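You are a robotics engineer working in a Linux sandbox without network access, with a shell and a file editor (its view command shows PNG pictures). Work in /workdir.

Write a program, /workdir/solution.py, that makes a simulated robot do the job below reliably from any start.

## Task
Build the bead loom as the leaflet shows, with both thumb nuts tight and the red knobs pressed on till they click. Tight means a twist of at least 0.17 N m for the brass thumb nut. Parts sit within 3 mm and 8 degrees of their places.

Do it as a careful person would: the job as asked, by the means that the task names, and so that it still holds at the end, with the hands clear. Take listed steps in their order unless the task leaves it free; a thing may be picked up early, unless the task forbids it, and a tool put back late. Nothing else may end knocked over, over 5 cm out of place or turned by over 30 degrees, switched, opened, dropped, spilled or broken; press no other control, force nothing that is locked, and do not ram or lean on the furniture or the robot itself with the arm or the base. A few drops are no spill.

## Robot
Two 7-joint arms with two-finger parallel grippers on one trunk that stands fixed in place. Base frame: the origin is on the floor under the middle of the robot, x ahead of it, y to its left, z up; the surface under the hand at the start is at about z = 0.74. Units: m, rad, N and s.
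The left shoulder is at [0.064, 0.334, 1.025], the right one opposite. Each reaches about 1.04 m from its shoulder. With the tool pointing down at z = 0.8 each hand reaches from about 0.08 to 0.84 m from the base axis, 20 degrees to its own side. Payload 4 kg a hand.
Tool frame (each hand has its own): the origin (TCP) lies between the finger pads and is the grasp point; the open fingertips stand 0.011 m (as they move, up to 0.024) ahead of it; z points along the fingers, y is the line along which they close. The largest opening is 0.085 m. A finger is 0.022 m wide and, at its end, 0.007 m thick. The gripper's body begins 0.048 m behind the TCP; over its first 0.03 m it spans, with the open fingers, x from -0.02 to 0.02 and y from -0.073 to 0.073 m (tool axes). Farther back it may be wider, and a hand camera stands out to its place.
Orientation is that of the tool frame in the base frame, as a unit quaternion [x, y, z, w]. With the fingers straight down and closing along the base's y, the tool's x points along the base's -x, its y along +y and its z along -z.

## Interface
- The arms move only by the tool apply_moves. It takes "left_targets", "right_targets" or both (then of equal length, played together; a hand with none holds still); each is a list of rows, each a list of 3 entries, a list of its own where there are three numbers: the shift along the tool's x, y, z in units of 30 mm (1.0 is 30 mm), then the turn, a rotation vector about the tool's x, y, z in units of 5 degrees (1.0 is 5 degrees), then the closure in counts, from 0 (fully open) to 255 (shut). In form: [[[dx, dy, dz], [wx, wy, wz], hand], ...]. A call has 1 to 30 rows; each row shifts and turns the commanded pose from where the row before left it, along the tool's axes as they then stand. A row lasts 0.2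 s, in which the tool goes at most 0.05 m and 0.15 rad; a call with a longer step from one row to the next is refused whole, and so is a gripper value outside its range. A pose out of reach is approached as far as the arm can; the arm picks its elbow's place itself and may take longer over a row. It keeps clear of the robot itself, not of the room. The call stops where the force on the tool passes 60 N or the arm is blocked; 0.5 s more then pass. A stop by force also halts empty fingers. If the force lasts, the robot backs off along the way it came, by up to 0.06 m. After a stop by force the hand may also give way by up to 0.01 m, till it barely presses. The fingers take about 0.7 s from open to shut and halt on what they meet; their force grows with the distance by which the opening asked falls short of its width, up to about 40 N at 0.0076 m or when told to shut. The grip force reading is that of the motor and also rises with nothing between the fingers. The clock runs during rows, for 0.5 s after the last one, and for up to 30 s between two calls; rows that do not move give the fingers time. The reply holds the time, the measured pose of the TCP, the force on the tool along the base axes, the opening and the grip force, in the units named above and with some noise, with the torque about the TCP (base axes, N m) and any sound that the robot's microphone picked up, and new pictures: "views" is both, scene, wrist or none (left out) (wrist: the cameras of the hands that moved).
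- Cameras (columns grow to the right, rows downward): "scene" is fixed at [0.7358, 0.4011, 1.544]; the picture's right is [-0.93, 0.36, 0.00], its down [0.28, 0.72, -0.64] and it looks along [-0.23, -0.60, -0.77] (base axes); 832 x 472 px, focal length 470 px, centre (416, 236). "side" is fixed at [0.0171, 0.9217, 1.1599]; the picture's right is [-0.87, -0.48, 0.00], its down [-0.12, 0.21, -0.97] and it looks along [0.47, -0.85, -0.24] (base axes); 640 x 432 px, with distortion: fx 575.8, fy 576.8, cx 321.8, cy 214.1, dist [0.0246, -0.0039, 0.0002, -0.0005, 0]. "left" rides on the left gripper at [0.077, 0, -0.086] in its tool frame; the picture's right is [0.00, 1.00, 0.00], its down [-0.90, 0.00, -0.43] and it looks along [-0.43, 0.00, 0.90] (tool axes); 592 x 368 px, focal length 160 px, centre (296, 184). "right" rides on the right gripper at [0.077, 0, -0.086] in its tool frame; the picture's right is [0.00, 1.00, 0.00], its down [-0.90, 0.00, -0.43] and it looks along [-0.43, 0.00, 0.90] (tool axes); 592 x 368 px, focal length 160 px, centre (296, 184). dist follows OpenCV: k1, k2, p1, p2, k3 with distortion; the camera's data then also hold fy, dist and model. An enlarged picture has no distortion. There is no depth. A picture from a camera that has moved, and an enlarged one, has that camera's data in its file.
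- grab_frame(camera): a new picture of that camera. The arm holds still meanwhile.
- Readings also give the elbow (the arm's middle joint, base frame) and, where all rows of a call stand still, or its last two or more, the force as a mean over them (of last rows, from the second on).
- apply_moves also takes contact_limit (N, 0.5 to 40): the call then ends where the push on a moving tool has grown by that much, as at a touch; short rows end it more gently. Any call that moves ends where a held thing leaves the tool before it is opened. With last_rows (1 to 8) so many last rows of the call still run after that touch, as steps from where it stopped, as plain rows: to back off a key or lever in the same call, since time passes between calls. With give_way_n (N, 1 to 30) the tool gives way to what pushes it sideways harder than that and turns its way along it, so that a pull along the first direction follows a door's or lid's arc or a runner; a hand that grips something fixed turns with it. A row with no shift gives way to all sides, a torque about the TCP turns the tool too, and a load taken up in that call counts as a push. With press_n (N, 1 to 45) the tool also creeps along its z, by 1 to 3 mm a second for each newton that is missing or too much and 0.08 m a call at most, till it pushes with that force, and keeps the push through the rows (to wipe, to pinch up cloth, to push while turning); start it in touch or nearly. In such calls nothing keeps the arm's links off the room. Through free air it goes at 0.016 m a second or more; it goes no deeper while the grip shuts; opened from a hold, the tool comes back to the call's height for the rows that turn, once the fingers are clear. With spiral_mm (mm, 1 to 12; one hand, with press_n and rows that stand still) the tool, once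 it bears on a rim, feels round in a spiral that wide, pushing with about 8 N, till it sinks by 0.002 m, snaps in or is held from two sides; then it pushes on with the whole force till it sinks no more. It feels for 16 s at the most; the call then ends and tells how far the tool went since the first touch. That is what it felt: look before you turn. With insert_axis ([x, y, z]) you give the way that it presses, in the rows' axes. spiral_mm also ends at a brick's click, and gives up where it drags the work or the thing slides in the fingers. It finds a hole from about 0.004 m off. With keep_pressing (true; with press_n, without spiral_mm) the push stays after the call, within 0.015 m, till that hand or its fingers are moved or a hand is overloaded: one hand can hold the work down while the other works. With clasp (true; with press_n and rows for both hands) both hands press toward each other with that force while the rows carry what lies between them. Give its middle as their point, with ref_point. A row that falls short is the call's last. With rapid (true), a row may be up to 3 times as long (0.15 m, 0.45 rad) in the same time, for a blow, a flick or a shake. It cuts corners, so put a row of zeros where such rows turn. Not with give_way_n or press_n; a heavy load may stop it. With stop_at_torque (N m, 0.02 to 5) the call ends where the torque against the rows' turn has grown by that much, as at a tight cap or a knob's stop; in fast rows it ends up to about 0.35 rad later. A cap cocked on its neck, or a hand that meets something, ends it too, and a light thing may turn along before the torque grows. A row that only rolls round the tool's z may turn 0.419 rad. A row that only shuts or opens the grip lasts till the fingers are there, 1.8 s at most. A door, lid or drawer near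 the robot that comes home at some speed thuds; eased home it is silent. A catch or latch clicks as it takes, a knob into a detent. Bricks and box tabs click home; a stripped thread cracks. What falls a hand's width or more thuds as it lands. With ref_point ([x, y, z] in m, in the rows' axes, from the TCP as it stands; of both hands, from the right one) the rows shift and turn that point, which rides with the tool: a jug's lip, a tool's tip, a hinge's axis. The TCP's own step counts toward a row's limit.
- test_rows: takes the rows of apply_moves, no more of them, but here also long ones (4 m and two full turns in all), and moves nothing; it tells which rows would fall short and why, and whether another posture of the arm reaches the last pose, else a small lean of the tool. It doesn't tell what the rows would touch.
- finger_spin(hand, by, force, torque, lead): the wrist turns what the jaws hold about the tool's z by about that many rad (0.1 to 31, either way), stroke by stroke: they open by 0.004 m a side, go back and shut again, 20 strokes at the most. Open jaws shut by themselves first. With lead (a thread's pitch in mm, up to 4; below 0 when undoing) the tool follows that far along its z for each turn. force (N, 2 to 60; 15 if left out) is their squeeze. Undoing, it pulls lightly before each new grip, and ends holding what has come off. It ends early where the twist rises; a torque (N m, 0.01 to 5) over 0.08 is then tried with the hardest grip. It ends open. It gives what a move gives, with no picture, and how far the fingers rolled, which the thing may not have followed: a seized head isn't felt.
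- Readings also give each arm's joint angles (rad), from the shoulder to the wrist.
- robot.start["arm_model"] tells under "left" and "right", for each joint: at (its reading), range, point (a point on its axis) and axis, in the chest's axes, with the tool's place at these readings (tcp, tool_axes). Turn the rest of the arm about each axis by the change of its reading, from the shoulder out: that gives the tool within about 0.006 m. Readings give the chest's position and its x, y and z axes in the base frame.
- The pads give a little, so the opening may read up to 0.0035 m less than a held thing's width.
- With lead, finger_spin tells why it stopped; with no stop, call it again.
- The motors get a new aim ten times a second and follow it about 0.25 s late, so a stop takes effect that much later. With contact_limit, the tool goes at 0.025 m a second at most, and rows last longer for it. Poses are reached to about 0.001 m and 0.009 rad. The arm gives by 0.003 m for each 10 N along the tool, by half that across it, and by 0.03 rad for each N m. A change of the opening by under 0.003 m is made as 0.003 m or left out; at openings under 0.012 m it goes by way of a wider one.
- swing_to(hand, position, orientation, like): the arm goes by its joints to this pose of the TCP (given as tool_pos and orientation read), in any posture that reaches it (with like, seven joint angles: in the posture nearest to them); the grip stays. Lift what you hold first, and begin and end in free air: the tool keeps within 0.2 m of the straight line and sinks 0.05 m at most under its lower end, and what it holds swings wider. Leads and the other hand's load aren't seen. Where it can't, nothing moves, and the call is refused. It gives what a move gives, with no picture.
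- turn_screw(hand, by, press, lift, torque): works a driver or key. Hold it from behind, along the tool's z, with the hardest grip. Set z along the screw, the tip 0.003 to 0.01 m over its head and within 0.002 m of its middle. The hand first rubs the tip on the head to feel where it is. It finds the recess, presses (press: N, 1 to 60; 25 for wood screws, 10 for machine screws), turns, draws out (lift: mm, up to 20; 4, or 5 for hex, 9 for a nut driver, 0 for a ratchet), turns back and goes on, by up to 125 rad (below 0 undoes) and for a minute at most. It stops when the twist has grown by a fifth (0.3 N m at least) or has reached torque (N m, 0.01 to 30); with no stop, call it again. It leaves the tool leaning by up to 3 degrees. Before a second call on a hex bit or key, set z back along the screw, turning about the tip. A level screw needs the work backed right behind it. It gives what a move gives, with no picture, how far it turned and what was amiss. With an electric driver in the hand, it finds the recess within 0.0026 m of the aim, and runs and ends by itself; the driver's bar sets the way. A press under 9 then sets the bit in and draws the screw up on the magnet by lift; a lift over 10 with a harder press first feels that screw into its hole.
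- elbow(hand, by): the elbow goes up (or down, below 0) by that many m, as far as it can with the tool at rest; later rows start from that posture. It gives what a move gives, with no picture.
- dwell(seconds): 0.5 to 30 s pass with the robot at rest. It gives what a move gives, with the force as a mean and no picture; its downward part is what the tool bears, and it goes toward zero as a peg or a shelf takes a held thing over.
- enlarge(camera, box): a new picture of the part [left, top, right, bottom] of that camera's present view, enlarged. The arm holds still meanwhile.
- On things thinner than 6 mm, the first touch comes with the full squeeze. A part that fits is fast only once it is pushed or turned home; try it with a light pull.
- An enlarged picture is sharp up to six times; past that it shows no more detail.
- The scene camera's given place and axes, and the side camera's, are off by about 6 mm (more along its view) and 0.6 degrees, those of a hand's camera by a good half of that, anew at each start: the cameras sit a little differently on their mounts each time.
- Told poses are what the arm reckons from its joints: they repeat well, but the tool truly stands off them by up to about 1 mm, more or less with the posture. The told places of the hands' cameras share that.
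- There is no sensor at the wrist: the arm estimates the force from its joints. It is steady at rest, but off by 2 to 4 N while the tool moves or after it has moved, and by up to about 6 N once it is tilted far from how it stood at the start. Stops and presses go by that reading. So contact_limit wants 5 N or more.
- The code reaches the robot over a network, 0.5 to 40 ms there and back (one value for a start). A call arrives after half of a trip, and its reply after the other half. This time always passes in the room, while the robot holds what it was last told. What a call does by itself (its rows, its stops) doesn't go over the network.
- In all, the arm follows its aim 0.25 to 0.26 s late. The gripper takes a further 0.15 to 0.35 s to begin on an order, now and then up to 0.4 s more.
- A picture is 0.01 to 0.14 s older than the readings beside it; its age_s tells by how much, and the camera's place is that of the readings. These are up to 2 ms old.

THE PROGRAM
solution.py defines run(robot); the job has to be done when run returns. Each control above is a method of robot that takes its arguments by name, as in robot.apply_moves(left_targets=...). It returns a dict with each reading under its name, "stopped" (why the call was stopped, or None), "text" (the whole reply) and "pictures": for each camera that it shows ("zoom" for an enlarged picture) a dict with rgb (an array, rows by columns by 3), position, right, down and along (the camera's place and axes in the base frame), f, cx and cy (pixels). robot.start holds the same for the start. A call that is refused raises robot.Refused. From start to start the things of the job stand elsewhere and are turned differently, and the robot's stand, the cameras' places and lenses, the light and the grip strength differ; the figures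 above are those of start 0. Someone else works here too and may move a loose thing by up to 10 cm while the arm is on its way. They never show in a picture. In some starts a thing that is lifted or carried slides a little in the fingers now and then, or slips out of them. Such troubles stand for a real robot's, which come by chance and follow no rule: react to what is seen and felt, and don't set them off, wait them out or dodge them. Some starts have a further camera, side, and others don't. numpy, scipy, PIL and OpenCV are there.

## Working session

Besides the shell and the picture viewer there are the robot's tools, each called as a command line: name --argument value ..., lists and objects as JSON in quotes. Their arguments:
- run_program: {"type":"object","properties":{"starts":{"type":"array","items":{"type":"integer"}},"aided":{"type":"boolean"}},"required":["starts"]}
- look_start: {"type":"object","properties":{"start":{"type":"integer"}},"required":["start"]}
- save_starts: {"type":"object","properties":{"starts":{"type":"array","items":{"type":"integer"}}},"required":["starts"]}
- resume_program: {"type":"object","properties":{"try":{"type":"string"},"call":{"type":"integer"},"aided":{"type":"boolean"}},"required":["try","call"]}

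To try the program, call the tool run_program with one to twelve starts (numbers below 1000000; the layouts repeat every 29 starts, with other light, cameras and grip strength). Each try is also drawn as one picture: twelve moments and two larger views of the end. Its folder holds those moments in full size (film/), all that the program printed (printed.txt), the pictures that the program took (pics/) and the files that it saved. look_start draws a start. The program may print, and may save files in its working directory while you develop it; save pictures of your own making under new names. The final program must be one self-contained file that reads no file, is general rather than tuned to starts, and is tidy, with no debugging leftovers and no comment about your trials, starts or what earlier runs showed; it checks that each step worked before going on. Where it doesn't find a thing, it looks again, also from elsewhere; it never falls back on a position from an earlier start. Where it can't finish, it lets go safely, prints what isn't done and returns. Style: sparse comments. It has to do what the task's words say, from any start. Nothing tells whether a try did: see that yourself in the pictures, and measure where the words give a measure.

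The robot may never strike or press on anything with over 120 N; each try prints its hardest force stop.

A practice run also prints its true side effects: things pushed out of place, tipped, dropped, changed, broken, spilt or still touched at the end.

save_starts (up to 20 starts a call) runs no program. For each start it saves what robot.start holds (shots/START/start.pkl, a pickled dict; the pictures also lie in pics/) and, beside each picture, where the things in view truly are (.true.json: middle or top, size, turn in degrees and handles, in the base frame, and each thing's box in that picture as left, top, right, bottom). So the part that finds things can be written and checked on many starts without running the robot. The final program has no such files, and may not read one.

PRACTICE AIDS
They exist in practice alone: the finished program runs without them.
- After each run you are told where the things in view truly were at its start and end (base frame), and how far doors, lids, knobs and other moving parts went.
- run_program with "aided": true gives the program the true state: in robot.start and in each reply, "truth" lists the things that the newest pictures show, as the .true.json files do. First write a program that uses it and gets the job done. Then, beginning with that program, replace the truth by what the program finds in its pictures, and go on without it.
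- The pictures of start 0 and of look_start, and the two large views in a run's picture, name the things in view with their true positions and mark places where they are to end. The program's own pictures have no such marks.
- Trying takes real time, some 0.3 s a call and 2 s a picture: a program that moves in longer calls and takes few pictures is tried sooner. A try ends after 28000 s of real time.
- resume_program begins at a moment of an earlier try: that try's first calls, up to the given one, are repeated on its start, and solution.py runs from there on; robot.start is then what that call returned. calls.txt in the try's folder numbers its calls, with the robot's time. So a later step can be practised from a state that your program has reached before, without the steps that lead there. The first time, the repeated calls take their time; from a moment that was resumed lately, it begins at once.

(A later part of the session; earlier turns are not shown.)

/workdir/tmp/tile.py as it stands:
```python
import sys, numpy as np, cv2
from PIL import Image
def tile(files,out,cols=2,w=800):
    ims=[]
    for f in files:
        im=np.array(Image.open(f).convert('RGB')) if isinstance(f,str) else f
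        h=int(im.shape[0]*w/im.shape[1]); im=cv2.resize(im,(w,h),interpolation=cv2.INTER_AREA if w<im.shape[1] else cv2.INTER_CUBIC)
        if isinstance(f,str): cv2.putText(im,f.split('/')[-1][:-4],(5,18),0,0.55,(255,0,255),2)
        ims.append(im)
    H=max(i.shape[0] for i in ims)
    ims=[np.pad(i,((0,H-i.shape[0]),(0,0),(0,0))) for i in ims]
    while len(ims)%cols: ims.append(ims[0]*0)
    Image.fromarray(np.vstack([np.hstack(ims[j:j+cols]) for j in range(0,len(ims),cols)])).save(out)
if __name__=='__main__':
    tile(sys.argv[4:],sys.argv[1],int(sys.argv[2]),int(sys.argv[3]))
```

View /workdir/tmp/a.png

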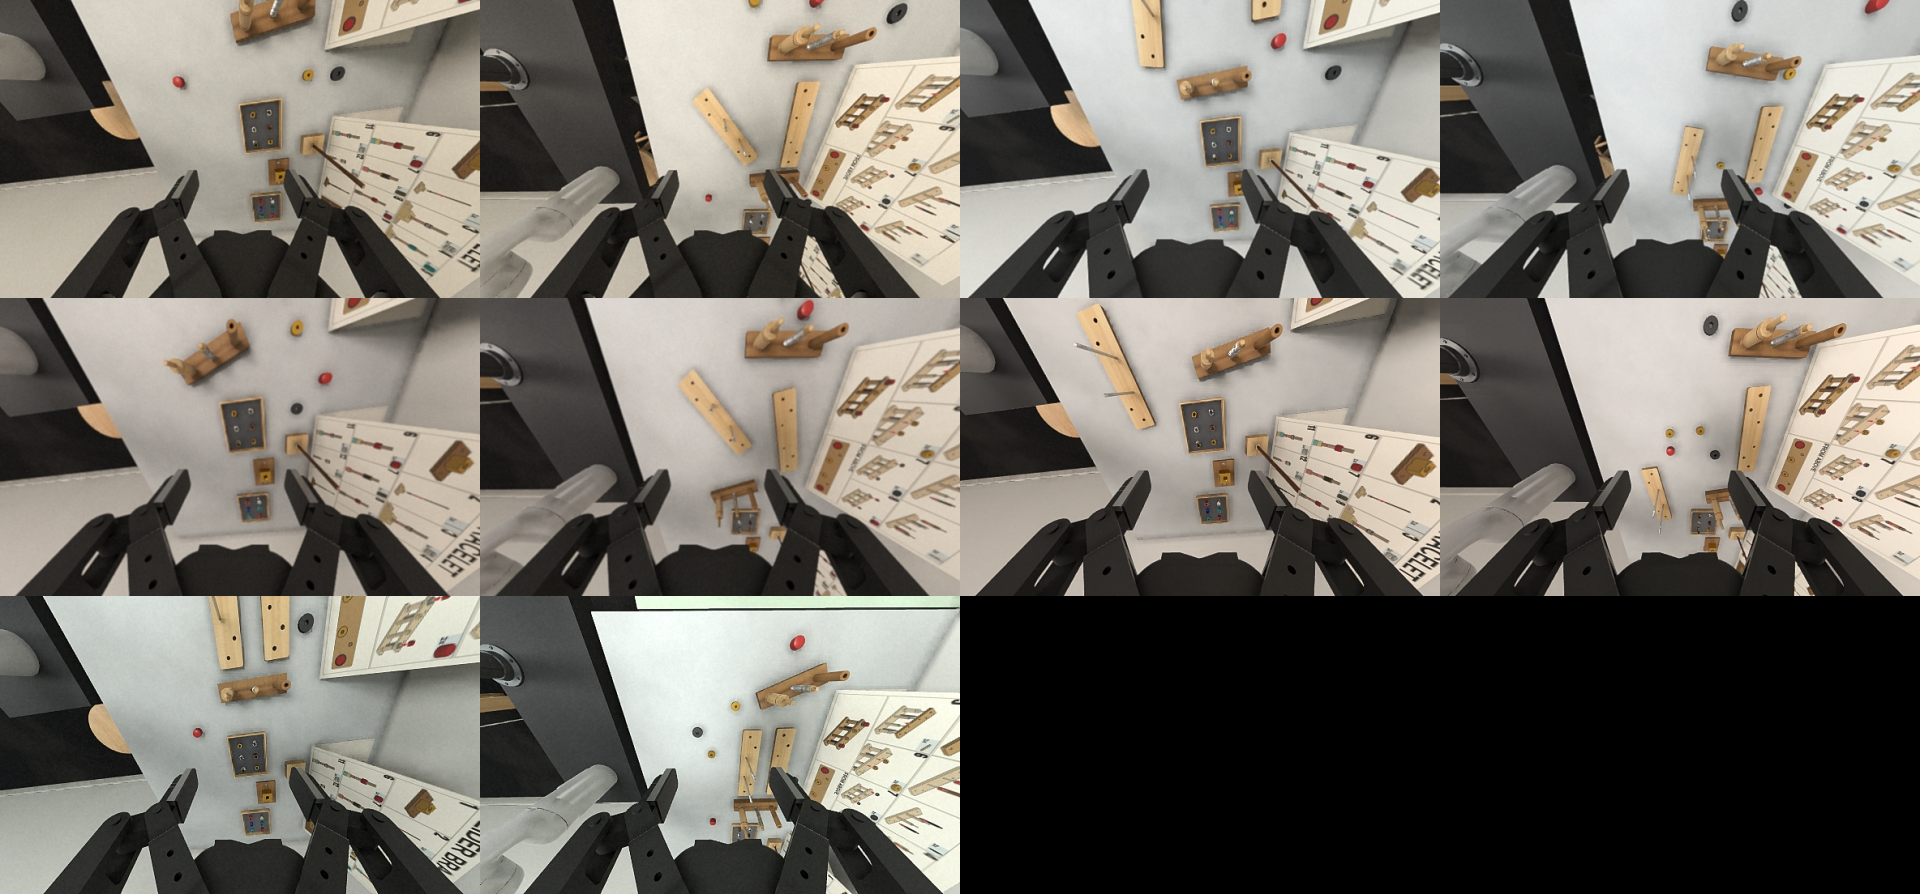

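```bash
cd /workdir; mkdir -p src; cat > src/a_head.py <<'E'
"""Builds the bead loom: spacers, combs, rollers, plain side, nuts, discs, knobs."""
import itertools

import cv2
import numpy as np
from scipy import ndimage
from scipy.spatial.transform import Rotation

MM = 0.001
TABLE = 0.74
UP = np.array([0.0, 0.0, 1.0])


class Trouble(Exception):
    """A step did not work out."""


# ---------------------------------------------------------------- geometry

def frame(p=(0, 0, 0), R=None):
    T = np.eye(4)
    T[:3, 3] = p
    if R is not None:
        T[:3, :3] = R
    return T


def turn(vector):
    return Rotation.from_rotvec(vector).as_matrix()


def turn_of(R):
    return Rotation.from_matrix(R).as_rotvec()


def flat(x, y, z, yaw=0.0):
    return frame((x, y, z), turn(UP * yaw))


def yaw_of(T):
    return np.arctan2(T[1, 0], T[0, 0])


def tilt_of(T):
    return np.arccos(np.clip(T[2, 2], -1, 1))


def carry(T, P):
    return np.asarray(P) @ T[:3, :3].T + T[:3, 3]


def shifted(T, by):
    return frame(T[:3, 3] + by, T[:3, :3])


def nudged(T, step):
    return T @ frame(step[:3], turn(step[3:]))


def wrap(angle):
    return (angle + np.pi) % (2 * np.pi) - np.pi


def unit(v):
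    return v / (np.linalg.norm(v, axis=-1, keepdims=True) + 1e-12)


inv = np.linalg.inv
norm = np.linalg.norm


def fingertip(width):
    """How far the fingertips stand ahead of the TCP at this opening."""
    return np.sqrt(0.057 ** 2 - (width / 2 - 0.0058) ** 2) - 0.033


def hand_blocks(width):
    """The hand as tapered blocks in the tool frame, eight corners each."""
    tip, h = fingertip(width), width / 2

    def block(x, near, far):
        return np.array([(a, b, z) for y0, y1, z in (near, far) for a in x for b in (y0, y1)])

    finger = [block((-0.011, 0.011), (h, h + 0.008, tip), (h, h + 0.015, tip - 0.012)),
              block((-0.011, 0.011), (h, h + 0.015, tip - 0.012), (h, h + 0.015, tip - 0.038)),
              block((-0.014, 0.014), (h + 0.006, h + 0.016, tip - 0.032), (h, h + 0.031, tip - 0.043)),
              block((-0.019, 0.019), (h, h + 0.031, tip - 0.041), (0.005, 0.064 + 0.1 * width, -0.09))]
    return finger + [b * (1, -1, 1) for b in finger] + [
        block((-0.017, 0.017), (-0.02, 0.02, -0.046), (-0.045, 0.045, -0.075)),
        block((-0.04, 0.04), (-0.04, 0.04, -0.092), (-0.048, 0.048, -0.26)),
        block((-0.062, -0.033), (-0.017, 0.017, -0.078), (-0.017, 0.017, -0.12)),
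        block((0.06, 0.097), (-0.016, 0.016, -0.079), (-0.016, 0.016, -0.115)),
        block((0.03, 0.078), (-0.047, 0.047, -0.133), (-0.047, 0.047, -0.16))]


E
cat > src/b_shot.py <<'E'
# ---------------------------------------------------------------- pictures

class Shot:
    """A hand camera's picture. The arm's mount correction applies to it at all times."""

    def __init__(self, picture, arm):
        self.rgb = np.asarray(picture["rgb"], np.float32)
        self.f = picture["f"]
        self.centre = np.array([picture["cx"], picture["cy"]]) - 0.5
        axes = np.array([picture[k] for k in ("right", "down", "along")]).T
        self.told = frame(picture["position"], Rotation.from_matrix(axes).as_matrix())
        self.arm, self.tool, self.width = arm, arm.pose, arm.width
        self.size = np.array(self.rgb.shape[1::-1])
        self.smooth = cv2.GaussianBlur(self.rgb, (0, 0), 0.8)
        self.clear = self.past_fingers(1.0 * MM if arm.calibrated else 6 * MM)

    @property
    def pose(self):
        return self.told @ self.arm.mount

    @property
    def eye(self):
        return self.pose[:3, 3]

    def pixels(self, P):
        return P[..., :2] / np.maximum(P[..., 2:], 0.01) * self.f + self.centre

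    def project(self, P):
        return self.pixels(carry(inv(self.pose), P))

    def on_level(self, uv, z):
        uv = (np.asarray(uv, float) - self.centre) / self.f
        ray = np.concatenate([uv, np.ones_like(uv[..., :1])], -1) @ self.pose[:3, :3].T
        return self.eye + ray * ((z - self.eye[2]) / ray[..., 2])[..., None]

    def level_map(self, z):
        """Homography from (x, y) on the level z to pixels."""
        K = np.array([[self.f, 0, self.centre[0]], [0, self.f, self.centre[1]], [0, 0, 1]])
        return K @ inv(self.pose)[:3] @ np.array([[1, 0, 0], [0, 1, 0], [0, 0, z], [0, 0, 1]])

    def past_fingers(self, margin):
        clear = np.ones(self.rgb.shape[:2], np.uint8)
        for block in hand_blocks(self.width)[:9]:
            block = block + margin * np.sign(block - block.mean(0))
            corners = self.project(carry(self.tool, block))
            cv2.fillConvexPoly(clear, cv2.convexHull(corners.astype(np.int32)), 0)
        return clear

    def shows(self, uv, border=3):
        inside = ((uv > border) & (uv < self.size - 1 - border)).all(-1)
        at = np.clip(np.rint(uv), 0, self.size - 1).astype(int)
        return inside & (self.clear[at[..., 1], at[..., 0]] > 0)

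    def colours(self, uv):
        at = [uv[..., 1], uv[..., 0]]
        return np.stack([ndimage.map_coordinates(self.smooth[..., k], at, order=1, mode="nearest")
                         for k in range(3)], -1)


E
cat > tmp/load.py <<'E'
import glob,pickle,sys,time
sys.path.append('/workdir/tmp')
from tile import tile
for f in sorted(glob.glob('/workdir/src/[a-y]_*.py')): exec(compile(open(f).read(),f,'exec'))
np.set_printoptions(suppress=True,linewidth=200,precision=3)
class FA:
    def __init__(s): s.mount=np.eye(4);s.calibrated=False;s.width=0.0852;s.white=np.ones(3)
def loadsv(f):
    V,T,C=pickle.load(open(f,'rb'));a=FA();S=[];Z=[]
    for p,R,q,c in V: a.pose=frame(p,R);S.append(Shot(c,a))
    for p,R,q,c,zs in C: a.pose=frame(p,R);Z.append([Shot(z,a) for z in zs])
    return a,S,T,Z
E
cat > tmp/col.py <<'E'
exec(open('/workdir/tmp/load.py').read())
for f in sorted(glob.glob('runs/008*/sv.pkl')):
    a,S,T,Z=loadsv(f);print(f)
    g=np.stack(np.meshgrid(np.arange(.33,.75,.01),np.arange(-.7,.15,.01),[TABLE]),-1).reshape(-1,3)
    W=[]
    for s in S:
        uv=s.project(g);W.append(np.median(s.colours(uv[s.shows(uv)]),0))
    print('  white',np.min(W,0).round(),np.max(W,0).round())
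    for name in ('plain loom side','oak parts rack','brass thumb nut','red roller knob','black ratchet disc','warp roller','oak spacer tube','spring comb'):
        o=[]
        for t in T:
            if t['name']!=name: continue
            P=np.array(t['centre']);top=t['foot_top_z'][1]
            off={'oak parts rack':[0.015,0.03,0.002],'brass thumb nut':[.008,0,.005],'black ratchet disc':[.01,0,.004]}.get(name,[0,0,0.005])
            P=carry(flat(*P,np.radians(t['yaw'])),off)
            for s,w in zip(S,W):
                uv=s.project(P[None])
                if s.shows(uv)[0] and norm(P[:2]-s.eye[:2])<.3:
                    c=np.log(s.colours(uv)[0]/w);o.append([c[0]-c[1],c[1]-c[2],c[0]])
        if o: print('  ',name[:10],np.percentile(o,20,0).round(2),np.percentile(o,80,0).round(2))
E
python3 tmp/col.py
```

```text
runs/008_start18/sv.pkl
  white [182. 173. 158.] [218. 207. 192.]
   plain loom [0.14 0.29 0.  ] [0.16 0.31 0.12]
   oak parts  [ 0.19  0.21 -0.52] [ 0.3   0.39 -0.33]
   brass thum [ 0.07  0.67 -0.15] [ 0.25  0.89 -0.02]
   red roller [ 0.68  0.02 -0.04] [0.99 0.05 0.07]
   black ratc [-0.01  0.02 -0.97] [ 0.    0.02 -0.92]
   warp rolle [ 0.15  0.3  -0.13] [0.18 0.33 0.02]
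   oak spacer [ 0.29  0.43 -0.38] [ 0.31  0.45 -0.33]
   spring com [-0.   -0.   -0.46] [ 0.03  0.03 -0.14]
runs/008_start4/sv.pkl
  white [188. 190. 186.] [207. 204. 199.]
   plain loom [0.14 0.27 0.07] [0.16 0.28 0.13]
   oak parts  [ 0.25  0.33 -0.5 ] [ 0.28  0.37 -0.27]
   brass thum [ 0.2   0.78 -0.3 ] [ 0.23  0.86 -0.12]
   red roller [ 1.04  0.04 -0.16] [ 1.05  0.06 -0.06]
   black ratc [-0.05 -0.01 -1.04] [-0.02 -0.   -0.89]
   warp rolle [ 0.16  0.29 -0.23] [ 0.19  0.33 -0.04]
   oak spacer [ 0.26  0.38 -0.46] [ 0.3   0.44 -0.31]
   spring com [ 0.01  0.02 -0.51] [ 0.12  0.12 -0.26]
runs/008_start49/sv.pkl
  white [171. 164. 150.] [212. 198. 185.]
   plain loom [ 0.15  0.27 -0.04] [0.17 0.31 0.14]
   oak parts  [ 0.25  0.31 -0.49] [ 0.29  0.35 -0.25]
   brass thum [ 0.19  0.66 -0.17] [ 0.25  0.9  -0.05]
   red roller [ 0.92  0.02 -0.07] [ 1.06  0.05 -0.03]
   black ratc [-0.03 -0.04 -1.24] [-0.01  0.02 -0.78]
   warp rolle [ 0.16  0.28 -0.26] [ 0.22  0.32 -0.03]
   oak spacer [ 0.26  0.36 -0.56] [ 0.31  0.41 -0.42]
   spring com [ 0.   -0.03 -0.54] [ 0.05  0.06 -0.12]
runs/008_start53/sv.pkl
  white [188. 175. 163.] [210. 195. 187.]
   plain loom [ 0.14  0.27 -0.07] [0.17 0.33 0.12]
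   oak parts  [ 0.27  0.32 -0.49] [ 0.29  0.38 -0.39]
   brass thum [ 0.08  0.19 -0.35] [ 0.19  0.67 -0.1 ]
   red roller [ 0.94  0.02 -0.07] [ 1.    0.05 -0.  ]
   black ratc [-0.03 -0.02 -1.15] [ 0.    0.   -0.87]
   warp rolle [ 0.16  0.28 -0.19] [0.2  0.31 0.01]
   oak spacer [ 0.28  0.38 -0.58] [ 0.31  0.42 -0.41]
   spring com [ 0.01  0.   -0.53] [ 0.06  0.05 -0.18]
runs/008_start6/sv.pkl
  white [170. 167. 152.] [204. 209. 203.]
   plain loom [ 0.13  0.28 -0.07] [0.16 0.33 0.13]
   oak parts  [ 0.25  0.38 -0.53] [ 0.3   0.4  -0.35]
   brass thum [-0.02  0.12 -0.14] [0.22 0.75 0.25]
   red roller [ 0.85  0.   -0.12] [ 0.97  0.06 -0.  ]
   black ratc [-0.06 -0.04 -1.2 ] [-0.01 -0.   -0.63]
   warp rolle [ 0.17  0.3  -0.26] [ 0.23  0.34 -0.01]
   oak spacer [ 0.28  0.42 -0.54] [ 0.32  0.46 -0.39]
   spring com [ 0.01 -0.01 -0.55] [ 0.04  0.06 -0.24]
```

```bash
cd /workdir; cat > src/c_survey.py <<'E'
def ramp(v, zero, one):
    return np.clip((v - zero) / (one - zero), 0, 1)


def likeness(rgb, white, material):
    """0 to 1: how much a colour looks like the material, given the table's colour."""
    c = np.log((rgb + 4) / (white + 4))
    warm, yellow, light = c[..., 0] - c[..., 1], c[..., 1] - c[..., 2], c[..., 0]
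    tint = np.hypot(warm, yellow)
    if material == "table":
        return ramp(tint, 0.13, 0.07) * ramp(light, -0.6, -0.35)
    if material == "black":
        return ramp(tint, 0.22, 0.12) * ramp(light, -0.35, -0.65)
    if material == "steel":
        return ramp(tint, 0.2, 0.1)
    if material == "red":
        return ramp(warm - yellow, 0.15, 0.4)
    brass = ramp(yellow - warm, 0.2, 0.36)
    if material == "brass":
        return brass
    wood = ramp(yellow, 0.08, 0.18) * ramp(warm - yellow, 0.15, 0.03) * ramp(warm, -0.02, 0.04) * (1 - brass)
    if material == "wood":
        return wood
    dark = ramp(warm - 0.2 * light, 0.22, 0.3)
    return wood * (dark if material == "oak" else 1 - dark)


# ---------------------------------------------------------------- the table from above

CELL = 2.5 * MM
CORNER = np.array([0.15, -0.9])
GRID = (380, 520)
GRID_MAP = np.array([[0, CELL, CORNER[0]], [CELL, 0, CORNER[1]], [0, 0, 1]])
GRID_XY = CORNER + CELL * np.stack(np.indices(GRID), -1)


def cell(P):
    ij = np.clip(np.rint((np.asarray(P)[..., :2] - CORNER) / CELL), 0, np.array(GRID) - 1).astype(int)
    return ij[..., 0], ij[..., 1]


def box_distance(xy, centre, yaw, length, width):
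    local = (xy - centre[:2]) @ turn(UP * yaw)[:2, :2]
    out = np.abs(local) - (length / 2, width / 2)
    return norm(np.maximum(out, 0), axis=-1) + np.minimum(out.max(-1), 0)


def table_colour(shot):
    spots = np.concatenate([GRID_XY[70:240:4, 60:420:4], np.full((43, 90, 1), TABLE)], -1)
    uv = shot.project(spots.reshape(-1, 3))
    uv = uv[shot.shows(uv)]
    return np.median(shot.colours(uv), 0) if len(uv) > 200 else shot.arm.white


def peaks(score, least, apart):
    score, found = score.copy(), []
    while score.max() > least and len(found) < 8:
        at = np.unravel_index(score.argmax(), score.shape)
        found.append((float(score[at]), at))
        score[norm(GRID_XY - GRID_XY[at], axis=-1) < apart] = -9
    return found


class Survey:
    """Wide pictures of the table, merged on a grid."""

    def __init__(self, shots):
        self.shots = shots
        self.whites = [table_colour(s) for s in shots]
        self.kept = {}

    def mosaic(self, material, height):
        if material not in self.kept:
            self.kept[material] = [np.dstack([likeness(s.smooth, w, material) * s.clear, s.clear]).astype(np.float32)
                                   for s, w in zip(self.shots, self.whites)]
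        total = np.zeros(GRID + (2,))
        for shot, layer in zip(self.shots, self.kept[material]):
            seen = cv2.warpPerspective(layer, shot.level_map(TABLE + height) @ GRID_MAP, GRID[::-1],
                                       flags=cv2.INTER_LINEAR | cv2.WARP_INVERSE_MAP)
            drop = shot.eye[2] - TABLE - height
            away = GRID_XY - shot.eye[:2]
            ahead = away @ shot.pose[:2, 2] - drop * shot.pose[2, 2] > 0.02
            total += seen * (ahead / (1 + (away ** 2).sum(-1) / drop ** 2) ** 3)[..., None]
        return (total[..., 0] / (total[..., 1] + 0.002)).astype(np.float32)

    @staticmethod
    def match(inside, around, distance):
        core, rim = distance < -1 * MM, (distance > 6 * MM) & (distance < 12 * MM)
        return (cv2.filter2D(inside, -1, (core / core.sum()).astype(np.float32))
                * cv2.filter2D(around, -1, (rim / rim.sum()).astype(np.float32)))

    def rounds(self, material, radius, height):
        """Round things with bare table about them: (score, pose), best first."""
        patch = CELL * (np.stack(np.indices((31, 31)), -1) - 15)
        score = self.match(self.mosaic(material, 0.7 * height), self.mosaic("table", 0.5 * height),
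                           norm(patch, axis=-1) - radius)
        return [(s, flat(*GRID_XY[at], TABLE)) for s, at in peaks(score, 0.15, 0.02)]

    def bars(self, material, length, width, height):
        """Oblong things: (score, pose), best first."""
        inside = self.mosaic(material, height)
        half = int((length / 2 + 0.02) / CELL)
        patch = CELL * (np.stack(np.indices((2 * half + 1,) * 2), -1) - half)
        yaws = np.arange(0, np.pi, 0.009 / length)
        scores = np.array([self.match(inside, 1 - inside, box_distance(patch, np.zeros(2), yaw, length, width))
                           for yaw in yaws])
        return [(s, flat(*GRID_XY[at], TABLE, yaws[scores[:, at[0], at[1]].argmax()]))
                for s, at in peaks(scores.max(0), 0.35, 0.06)]

    def heights(self):
        """Height of whatever stands on the table, by matching each picture with its neighbours."""
        top = min(s.eye[2] for s in self.shots)
        levels = top - 1 / np.linspace(1 / (top - TABLE + 0.02), 1 / (top - TABLE - 0.22), 80)
        grey = [np.log(s.smooth.mean(2) + 30) for s in self.shots]
        detail = [g - cv2.GaussianBlur(g, (0, 0), 3) for g in grey]
        clear = [cv2.erode(s.clear, np.ones((13, 13), np.uint8)) for s in self.shots]
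        detail = [d * c for d, c in zip(detail, clear)]
        clouds = []
        for i, shot in enumerate(self.shots):
            power = cv2.blur(detail[i] ** 2, (9, 9))
            at = np.nonzero((power > 0.012 ** 2) & (np.abs(detail[i]) > 0.015))
            agree = []
            for z in levels:
                both = []
                for j in range(max(0, i - 2), min(len(self.shots), i + 3)):
                    if j != i:
                        other = cv2.warpPerspective(
                            detail[j], self.shots[j].level_map(z) @ inv(shot.level_map(z)), tuple(shot.size),
                            flags=cv2.INTER_LINEAR | cv2.WARP_INVERSE_MAP)
                        both.append(2 * cv2.blur(other * detail[i], (9, 9))[at]
                                    / (power[at] + cv2.blur(other ** 2, (9, 9))[at]))
                agree.append(np.sort(both, 0)[-2:].mean(0))
            agree = np.array(agree)
            best = agree.argmax(0)
            rival = np.where(np.abs(np.arange(len(levels))[:, None] - best) > 5, agree, -1).max(0)
            sure = (agree.max(0) > 0.72) & (agree.max(0) > rival + 0.1)
            clouds.append(shot.on_level(np.stack(at[::-1], -1)[sure], levels[best[sure]]))
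        heights = np.zeros(GRID, np.float32)
        trees = [cKDTree(cloud) for cloud in clouds]
        for cloud in clouds:
            cloud = cloud[cloud[:, 2] > TABLE + 0.008]
            support = sum(np.minimum(t.query_ball_point(cloud, 0.008, return_length=True), 3) for t in trees)
            cloud = cloud[support >= 8]
            np.maximum.at(heights, cell(cloud), cloud[:, 2] - TABLE)
        return heights


E
sed -i 's/^from scipy import ndimage/from scipy import ndimage\nfrom scipy.spatial import cKDTree/' src/a_head.py
cat > tmp/sv.py <<'E'
exec(open('/workdir/tmp/load.py').read())
ims=[]
for f in sorted(glob.glob('runs/008*/sv.pkl')):
    a,S,T,Z=loadsv(f);print(f);t0=time.time()
    sv=Survey(S)
    def rep(name,c):
        P=np.array([t['centre'][:2] for t in T if name in t['name']])
        print('  ',name,[(round(s,2),int(1000*norm(P-p[:2,3],axis=1).min())) for s,p in c][:6])
    rep('nut',sv.rounds('brass',.0125,.011));rep('knob',sv.rounds('red',.013,.02));rep('disc',sv.rounds('black',.016,.009))
    rep('loom side',sv.bars('pine',.26,.056,.012));rep('comb',sv.bars('oak',.17,.046,.02))
    t1=time.time();H=sv.heights();print(t1-t0,time.time()-t1)
    ims.append(cv2.applyColorMap(np.clip(H*1200,0,255).astype(np.uint8),cv2.COLORMAP_TURBO)[::-1,::-1,::-1])
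    ims.append((255*np.dstack([sv.mosaic('oak',.02),sv.mosaic('pine',.012),sv.mosaic('table',0)])).astype(np.uint8)[::-1,::-1])
tile(ims[:8],'tmp/a.png',4,480)
E
python3 tmp/sv.py
```

```text
runs/008_start18/sv.pkl
   nut [(0.86, 4), (0.83, 4), (0.23, 311), (0.2, 291), (0.2, 430), (0.16, 190)]
   knob [(0.96, 4), (0.91, 3), (0.29, 747), (0.26, 397), (0.26, 384), (0.2, 658)]
   disc [(0.96, 7), (0.95, 3), (0.47, 663), (0.43, 536), (0.39, 201), (0.38, 642)]
   loom side [(0.97, 5), (0.93, 2), (0.7, 62), (0.69, 58), (0.66, 57), (0.64, 63)]
   comb [(0.62, 0), (0.62, 4), (0.46, 58), (0.43, 59), (0.38, 428), (0.37, 368)]
3.6872127056121826 16.40050506591797
runs/008_start4/sv.pkl
   nut [(0.82, 4), (0.75, 3), (0.22, 539), (0.21, 519)]
   knob [(0.93, 4), (0.85, 4), (0.41, 23), (0.29, 412), (0.24, 382), (0.24, 23)]
   disc [(0.98, 2), (0.94, 5), (0.42, 283), (0.38, 730), (0.35, 720), (0.35, 747)]
   loom side [(0.98, 6), (0.96, 5), (0.71, 58), (0.7, 61), (0.69, 61), (0.68, 60)]
   comb [(0.72, 5), (0.65, 3), (0.49, 55), (0.47, 56), (0.4, 64), (0.39, 357)]
3.2782230377197266 16.44545078277588
runs/008_start49/sv.pkl
   nut [(0.85, 4), (0.78, 4), (0.19, 446), (0.18, 403), (0.18, 388)]
   knob [(0.97, 4), (0.89, 4), (0.31, 17), (0.27, 431), (0.27, 341), (0.23, 396)]
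   disc [(0.97, 2), (0.77, 2), (0.48, 574), (0.46, 590), (0.4, 294), (0.38, 560)]
   loom side [(0.98, 4), (0.95, 4), (0.69, 63), (0.69, 58), (0.68, 56), (0.67, 64)]
   comb [(0.76, 4), (0.65, 3), (0.46, 63), (0.46, 63), (0.43, 57), (0.37, 374)]
3.354013204574585 16.8559513092041
runs/008_start53/sv.pkl
   nut [(0.69, 3), (0.53, 2), (0.19, 552), (0.19, 604), (0.18, 527), (0.17, 552)]
   knob [(0.98, 7), (0.94, 3), (0.33, 833), (0.27, 765), (0.24, 818), (0.23, 669)]
   disc [(0.96, 4), (0.93, 5), (0.48, 635), (0.46, 665), (0.4, 303), (0.39, 600)]
   loom side [(0.98, 5), (0.96, 6), (0.69, 55), (0.68, 55), (0.68, 66), (0.68, 65)]
   comb [(0.72, 3), (0.68, 4), (0.52, 61), (0.47, 62), (0.42, 59), (0.38, 353)]
3.3926491737365723 17.945244550704956
runs/008_start6/sv.pkl
   nut [(0.65, 1), (0.48, 3), (0.2, 655), (0.19, 636), (0.18, 582), (0.15, 595)]
   knob [(0.98, 1), (0.96, 2), (0.3, 245), (0.27, 670), (0.26, 631), (0.25, 370)]
   disc [(0.95, 1), (0.78, 1), (0.44, 310), (0.38, 291), (0.38, 638), (0.35, 605)]
   loom side [(0.97, 1), (0.95, 0), (0.7, 59), (0.68, 59), (0.68, 60), (0.66, 63)]
   comb [(0.75, 1), (0.7, 1), (0.49, 59), (0.47, 60), (0.46, 391), (0.42, 60)]
3.446648359298706 17.977663278579712
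```

View /workdir/tmp/a.png

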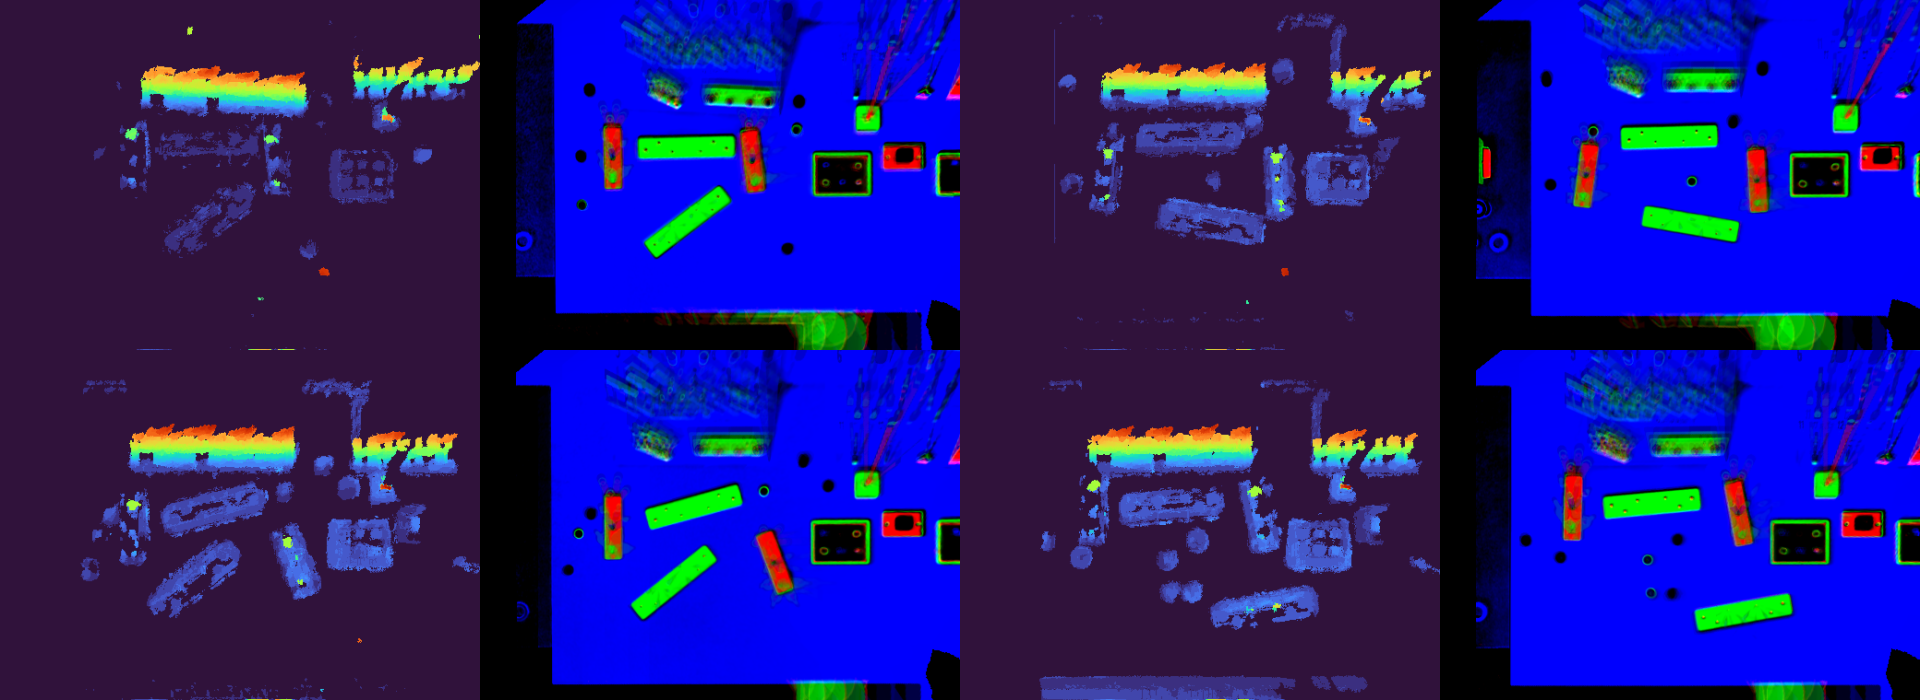

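```bash
cd /workdir
python3 - <<'E'
s=open('/workdir/src/c_survey.py').read()
s=s.replace("""            at = np.nonzero((power > 0.012 ** 2) & (np.abs(detail[i]) > 0.015))
""","""            on_table = shot.on_level(np.stack(np.indices(power.shape)[::-1], -1), TABLE)[..., 0] > 0.3
            at = np.nonzero((power > 0.012 ** 2) & (np.abs(detail[i]) > 0.015) & on_table)
""")
open('/workdir/src/c_survey.py','w').write(s)
E
cat > src/d_fit.py <<'E'
# ---------------------------------------------------------------- shapes and edge fitting

class Body:
    """A part made of upright cylinders (x, y, r, z0, z1, material), slabs (length, width, z0, z1, material)
    and holes (x, y, r, z, material). Given in mm, with the origin under its middle."""

    def __init__(self, cylinders=(), slabs=(), holes=()):
        self.given = list(cylinders), list(slabs), list(holes)
        self.cylinders, self.slabs, self.holes = (
            [tuple(v * MM for v in item[:-1]) + item[-1:] for item in items] for items in self.given)

    def hides(self, eye, P):
        """Which points lie behind the body, seen from the eye."""
        ray = P - eye
        ray[np.abs(ray) < 1e-9] = 1e-9
        hidden = np.zeros(len(P), bool)
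        slack = 0.15 * MM

        def between(axis, low, high):
            return np.sort([(low + slack - eye[axis]) / ray[:, axis], (high - slack - eye[axis]) / ray[:, axis]], 0)

        for x, y, r, z0, z1, _ in self.cylinders:
            start = eye[:2] - (x, y)
            a, b = (ray[:, :2] ** 2).sum(1), ray[:, :2] @ start
            root = np.sqrt(np.maximum(b * b - a * (start @ start - (r - slack) ** 2), 0))
            enter, leave = between(2, z0, z1)
            hidden |= np.maximum(enter, (-b - root) / a).clip(0) < np.minimum(leave, (root - b) / a).clip(None, 1)
        for length, width, z0, z1, _ in self.slabs:
            spans = np.array([between(0, -length / 2, length / 2), between(1, -width / 2, width / 2),
                              between(2, z0, z1)])
            hidden |= spans[:, 0].max(0).clip(0) < spans[:, 1].min(0).clip(None, 1)
        return hidden

    def outline(self, eye):
        """Visible edge points with their tangents, the way out of the material, and the material."""
        edges = []

        def add(P, along, out, material):
            edges.append((P, np.broadcast_to(along, P.shape), np.broadcast_to(out, P.shape),
                          np.full(len(P), material)))

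        def spokes(r):
            angle = np.linspace(0, 2 * np.pi, int(24 + r / (0.25 * MM)), endpoint=False)
            return np.stack([np.cos(angle), np.sin(angle), 0 * angle], 1)

        for x, y, r, z0, z1, material in self.cylinders:
            out = spokes(r)
            P = out * r + (x, y, 0)
            facing = ((eye - P) * out).sum(1) > 0
            for z, keep in ((z1, facing != (eye[2] > z1)), (z0, facing != (eye[2] < z0))):
                add(P[keep] + UP * z, np.cross(UP, out[keep]), out[keep] + UP * np.sign(2 * z - z0 - z1), material)
            away = np.array([eye[0] - x, eye[1] - y, 0])
            if norm(away) > r:
                steep = norm(away) / norm(eye - (x, y, z1))
                heights = np.linspace(z0, z1, int((z1 - z0) * steep / (0.8 * MM)) + 2)[1:-1]
                for side in (-1, 1):
                    out = turn(UP * side * np.arccos(r / norm(away))) @ unit(away)
                    add(out * r + (x, y, 0) + heights[:, None] * UP, UP, out, material)
        for length, width, z0, z1, material in self.slabs:
            for out in np.array([(1.0, 0, 0), (-1, 0, 0), (0, 1, 0), (0, -1, 0)]):
                reach, span = (length / 2, width / 2) if out[0] else (width / 2, length / 2)
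                along = np.cross(UP, out)
                facing = eye @ out > reach
                steps = np.linspace(7 * MM - span, span - 7 * MM, 24 if out[0] else int(span / (1.5 * MM)))
                add(out * reach + UP * (z0 if facing else z1) + steps[:, None] * along, along,
                    out + UP * (-1 if facing else 1), material)
        for x, y, r, z, material in self.holes:
            out = spokes(r)
            add(out * r + (x, y, z), np.cross(UP, out), -out, material)
        P, along, out, material = (np.concatenate(column) for column in zip(*edges))
        seen = ~self.hides(eye, P)
        return P[seen], along[seen], out[seen], material[seen]


class Trace:
    """A body's outline at some pose in one shot. screens: (body, pose) of what may stand in front of it."""

    def __init__(self, shot, body, pose, screens=()):
        P, along, out, material = body.outline(carry(inv(pose), shot.eye))
        uv = shot.project(carry(pose, P))
        tangent = unit(shot.project(carry(pose, P + 1e-5 * along)) - uv)
        normal = tangent[:, ::-1] * (1, -1)
        normal *= np.sign(((shot.project(carry(pose, P + 1e-5 * out)) - uv) * normal).sum(1))[:, None]
        seen = shot.shows(uv, 6)
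        for screen, at in screens:
            seen &= ~screen.hides(carry(inv(at), shot.eye), carry(inv(at) @ pose, P))
        self.shot, self.P, self.uv = shot, P[seen], uv[seen]
        self.normal, self.material = normal[seen], material[seen]

    def fitting(self, colours):
        match = np.zeros(colours.shape[:-1])
        for material in set(self.material):
            own = self.material == material
            match[own] = likeness(colours[own], self.shot.arm.white, material)
        return match

    def rate(self, poses):
        """Summed edge evidence for each of the poses."""
        view = inv(self.shot.pose) @ poses
        uv = self.shot.pixels(np.einsum("kij,nj->nki", view[:, :3, :3], self.P) + view[:, :3, 3])
        inner, outer = (self.shot.smooth[at[..., 1], at[..., 0]] for at in (
            np.clip(np.rint(uv + side * 2.2 * self.normal[:, None]), 0, self.shot.size - 1).astype(int)
            for side in (-1, 1)))
        contrast = norm(inner - outer, axis=-1)
        return (contrast / (contrast + 20) * (0.3 + 0.7 * self.fitting(inner))).sum(0)

    def snap(self, reach):
        """Finds the picture's edge within reach pixels of each outline point."""
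        steps = np.arange(-reach - 2.5, reach + 2.51, 0.5)
        profile = self.shot.colours(self.uv[:, None] + steps[:, None] * self.normal[:, None])
        slope = norm(profile[:, 6:-2] - profile[:, 2:-6], axis=-1)
        left, mid, right = slope[:, :-2], slope[:, 1:-1], slope[:, 2:]
        steps = steps[5:-5]
        merit = (mid / (mid + 15) * (0.4 + 0.6 * self.fitting(profile[:, :-10]))
                 * (1 - 0.4 * (steps / reach) ** 2) * ((mid >= left) & (mid > right) & (mid > 4)))
        at = np.arange(len(merit)), merit.argmax(1)
        fine = 0.25 * (right[at] - left[at]) / np.maximum(2 * mid[at] - left[at] - right[at], 1e-3)
        self.edge = self.uv + (steps[at[1]] + fine.clip(-0.25, 0.25))[:, None] * self.normal
        self.weight = (merit[at] > 0) * mid[at] / (mid[at] + 8)
        return self

    def miss(self, pose):
        return ((self.shot.project(carry(pose, self.P)) - self.edge) * self.normal).sum(1)


def solve(miss, weight, x, spread, width):
    """Robust least squares; x is held to zero by the given spreads."""
    for _ in range(5):
        r = miss(x)
        J = np.stack([(miss(x + d) - r) / 1e-6 for d in 1e-6 * np.eye(len(x))], 1) * spread
        w = weight * np.maximum(1 - (r / width) ** 2, 0) ** 2
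        x = x - spread * np.linalg.solve(J.T @ (J * w[:, None]) + np.eye(len(x)), J.T @ (w * r) + x / spread)
    return x


def search(body, pose, shots, steps, screens=()):
    """The best of the poses that the steps (shift and turn, in the body's axes) lead to."""
    poses = np.tile(np.eye(4), (len(steps), 1, 1))
    poses[:, :3, 3], poses[:, :3, :3] = steps[:, :3], turn(steps[:, 3:])
    poses = pose @ poses
    traces = [Trace(shot, body, pose, screens) for shot in shots]
    score = np.concatenate([sum(t.rate(poses[i:i + 500]) for t in traces) for i in range(0, len(poses), 500)])
    return poses[score.argmax()]


def sweep(reach, pitch, yaws=(0.0,)):
    line = np.arange(-reach, reach + pitch / 2, pitch)
    return np.array([(x, y, 0, 0, 0, yaw) for x in line for y in line for yaw in yaws])


def fit(body, pose, shots, spread, screens=(), reaches=(6, 3, 2)):
    """Draws the body's outline onto the edges. Gives the pose, the share of the outline found, the traces."""
    x, spread = np.zeros(6), np.asarray(spread) * MM
    for reach in reaches:
        traces = [Trace(shot, body, nudged(pose, x), screens) for shot in shots]
        traces = [t.snap(reach) for t in traces if len(t.P) > 8]
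        if not traces:
            return pose, 0.0, []

        def miss(step):
            at = nudged(pose, step)
            return np.concatenate([t.miss(at) for t in traces])

        weight = np.concatenate([t.weight for t in traces])
        x = solve(miss, weight, x, spread, 1.2 * reach)
    return nudged(pose, x), float(np.mean((np.abs(miss(x)) < 1) * ramp(weight, 0.35, 0.55))), traces


def fit_mount(arm, pose, traces):
    """Finds where the camera truly sits on the hand, from one board seen from many sides."""
    def miss(x):
        arm.mount = nudged(np.eye(4), x[:6])
        at = nudged(pose, x[6:])
        return np.concatenate([t.miss(at) for t in traces])

    weight = np.concatenate([t.weight * (np.abs(t.miss(t.own)) < 1) for t in traces])
    x = np.zeros(12)
    for width in (200, 30, 8):
        x = solve(miss, 0.02 * weight, x, np.array([3, 3, 5, 6, 6, 6, 20, 20, 1, 0.3, 0.3, 50]) * MM, width)
    return nudged(pose, x[6:]), float(np.percentile(np.abs(miss(x))[weight > 0], 90))


E
cat > tmp/cal.py <<'E'
exec(open('/workdir/tmp/load.py').read())
B=Body(slabs=[(260,56,0,12,'wood')],holes=[(s*x,y,4.25,12,'wood') for s in(-1,1) for x,y in((109,-5),(74,14))])
BOLT=Body(cylinders=[(s*39,-12,3,12,121,'steel') for s in(-1,1)])
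for f in sorted(glob.glob('runs/008*/sv.pkl')):
    a,S,T,Z=loadsv(f);print(f);t0=time.time()
    a.white=np.median([table_colour(s) for s in S],0)
    t=[t for t in T if t['name']=='bolted loom side'][0];p0=flat(*t['centre'][:2],TABLE,np.radians(t['yaw']))
    TR=[];own=[]
    for zs in Z:
        p=search(B,p0,zs,sweep(.012,.001,(-.015,0,.015)),[(BOLT,p0)])
        p,q,tr=fit(B,p,zs,(5,5,8,10,10,30),[(BOLT,p)],(12,8,4,2))
        for t in tr:t.own=p
        TR+=tr;own.append(p);print('  ',(p[:3,3]-p0[:3,3])*1000,round(q,2))
    p,e=fit_mount(a,p0,TR)
    print('mount',a.mount[:3,3]*1000,turn_of(a.mount[:3,:3])*1000,'board',(p[:3,3]-p0[:3,3])*1000,np.degrees(wrap(yaw_of(p)-yaw_of(p0))),e,time.time()-t0)
    for zs in Z:
        p1,q,tr=fit(B,p,zs,(5,5,5,10,10,30),[(BOLT,p)]);d=(p1[:3,3]-p[:3,3])*1000
        o=[]
        for s in(-1,1):
            pb=p1@frame((s*.039,-.012,0));p2,q2,_=fit(Body([(0,0,3,102,121,'steel')]),pb,zs,(2,2,.01,.01,.01,.01));o+=[((inv(pb)@p2)[:2,3]*1000).round(2),round(q2,2)]
        print('    ',d,turn_of(p1[:3,:3]@p[:3,:3].T)*1000,round(q,2),*o)
E
python3 tmp/cal.py
```

```text
runs/008_start18/sv.pkl
   [ 1.902 -3.717 -5.562] 0.9
   [ 0.144 -1.165 -6.913] 0.99
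   [-3.343 -1.315 -5.52 ] 1.0
   [-4.537  2.379 -3.981] 0.97
   [-0.761  4.472 -5.124] 0.64
mount [-0.087 -0.952 -7.003] [ 0.246 -0.561  2.527] board [0.417 0.193 0.569] 0.4479988603732665 0.8270070930928071 1.018707513809204
     [-0.217 -0.151 -0.274] [ 0.368 -0.086  0.554] 0.92 [ 1.23 -0.61] 0.82 [-0.95 -0.52] 0.9
     [ 0.298  0.087 -0.602] [-0.871  2.449 -0.291] 1.0 [1.16 0.37] 0.86 [-0.96  0.39] 0.81
     [ 0.072 -0.059 -0.225] [ 3.297  1.281 -0.692] 1.0 [ 0.67 -0.03] 0.65 [-1.25  0.  ] 0.87
     [-0.019 -0.033 -0.008] [ 4.448 -5.346  0.348] 0.98 [ 0.39 -0.68] 0.85 [-1.75 -0.58] 0.82
     [-0.433 -0.119 -0.209] [ 2.059 -0.08  -0.216] 0.83 [1.09 0.51] 0.83 [-1.12  0.46] 0.97
runs/008_start4/sv.pkl
   [-5.507  0.779  2.15 ] 1.0
   [-2.604  2.984  2.639] 1.0
   [1.156 3.832 0.632] 0.65
   [ 0.407  1.167 -4.542] 0.56
   [ 4.996 -3.264  1.367] 0.98
mount [4.86  1.513 2.181] [-0.259  0.607 -3.578] board [-0.153 -1.128  0.534] 0.1851477447081615 1.2315759498337835 1.0141873359680176
     [-0.17  -0.003  0.395] [-3.138  0.129  0.178] 1.0 [ 1.61 -0.04] 0.86 [-0.82  0.04] 0.82
     [0.201 0.007 0.085] [-3.289  1.936 -0.358] 1.0 [1.11 0.54] 0.95 [-1.04  0.33] 0.69
     [-0.004  0.117 -0.049] [-4.439 -1.585  0.319] 0.99 [ 0.82 -0.86] 0.76 [-1.32 -0.56] 0.87
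     [ 0.016  0.017 -0.117] [-0.603 -9.84  -0.474] 0.97 [ 1.32 -1.88] 0.93 [-0.89 -1.77] 0.88
     [ 0.224  0.028 -0.42 ] [ -0.064 -19.834   0.59 ] 0.98 [ 1.08 -0.46] 0.29 [0.53 1.08] 0.32
runs/008_start49/sv.pkl
   [-2.352  1.749  4.687] 0.89
   [-1.158  1.981  5.888] 1.0
   [1.888 3.6   5.067] 1.0
   [5.335 0.396 4.078] 0.66
   [ 3.619 -1.135  4.849] 0.78
mount [2.802 0.007 5.893] [-0.978 -3.369  1.638] board [ 0.57   0.353 -0.17 ] -0.3721368820791078 0.7130288434032697 0.9962201118469238
     [ 0.024 -0.029 -0.232] [ 1.948 -5.08   0.886] 0.9 [ 1.11 -0.63] 0.9 [-1.07 -0.41] 0.85
     [-0.125  0.092 -0.052] [-1.995 -0.959 -0.465] 1.0 [1.1  0.46] 0.82 [-1.01  0.34] 0.85
     [-0.079  0.167  0.07 ] [-3.264 -0.213  0.279] 1.0 [0.84 0.23] 0.79 [-1.35  0.18] 0.88
     [ 0.05  -0.221  0.03 ] [-1.522 -4.367  0.515] 0.96 [ 0.33 -0.9 ] 0.83 [-1.77 -0.62] 0.83
     [-0.002  0.048 -0.147] [-2.708  2.673  0.242] 0.78 [0.41 0.62] 0.36 [-1.12  0.5 ] 0.88
runs/008_start53/sv.pkl
   [-0.471  5.003  8.398] 0.8
   [ 9.04  -2.181 -6.701] 0.61
   [4.522 0.315 8.168] 0.86
   [-0.383  1.8   -2.807] 0.61
   [ 2.81   0.928 -0.581] 0.62
mount [ 0.685 -0.602  7.911] [-2.785  4.298 -7.228] board [0.258 0.469 0.871] 0.3270581567947306 7.653208684922584 1.0307400226593018
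     [-0.032  0.222  0.349] [-0.024  2.644 -0.435] 1.0 [ 1.23 -0.23] 0.88 [-0.97 -0.23] 0.9
     [-0.497  0.759  0.682] [-0.508  4.316 -0.203] 1.0 [-0. -0.] 0.0 [-1.26  1.05] 0.77
     [ 0.096 -0.214  0.548] [ 4.531  0.098 -0.852] 1.0 [ 0.88 -0.15] 0.92 [-1.21 -0.15] 0.81
     [-1.42  -0.49  -4.728] [ 41.615  28.53  -15.519] 0.63 [-0.15  0.25] 0.3 [-0.17 -0.18] 0.73
     [-0.315 -0.521  0.549] [ 1.171  0.31  -0.442] 1.0 [1.07 0.75] 0.95 [-1.08  0.41] 0.93
runs/008_start6/sv.pkl
   [ 0.493 -0.064  2.695] 1.0
   [-0.805  0.215  1.697] 1.0
   [-1.552 -0.264  2.531] 0.81
   [-0.312 -0.072  1.849] 0.98
   [-1.16   1.056  2.421] 0.79
mount [-2.401 -0.447  1.966] [ 2.394  2.924 11.287] board [-0.575  0.608  0.205] 0.17293495056427413 0.8043789773573197 1.0452303886413574
     [-0.021 -0.029 -0.073] [-3.896 18.208  0.454] 1.0 [ 1.22 -1.42] 0.85 [-1.29 -1.17] 0.94
     [ 0.004  0.075 -0.094] [0.953 3.076 0.967] 1.0 [ 1.1  -0.11] 0.85 [-0.95 -0.17] 0.87
     [-0.341 -0.054 -0.21 ] [ 7.168 43.7   -0.524] 0.8 [ 0.51 -0.27] 0.24 [-0.67 -0.49] 0.54
     [0.091 0.005 0.005] [ 1.556 -5.106 -1.031] 0.98 [1.08 0.96] 0.83 [-1.08  1.01] 0.93
     [ 0.3   -0.184 -0.26 ] [  2.617 -22.293   0.416] 0.79 [-0.22  1.01] 0.22 [-1.16  0.08] 0.35
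```

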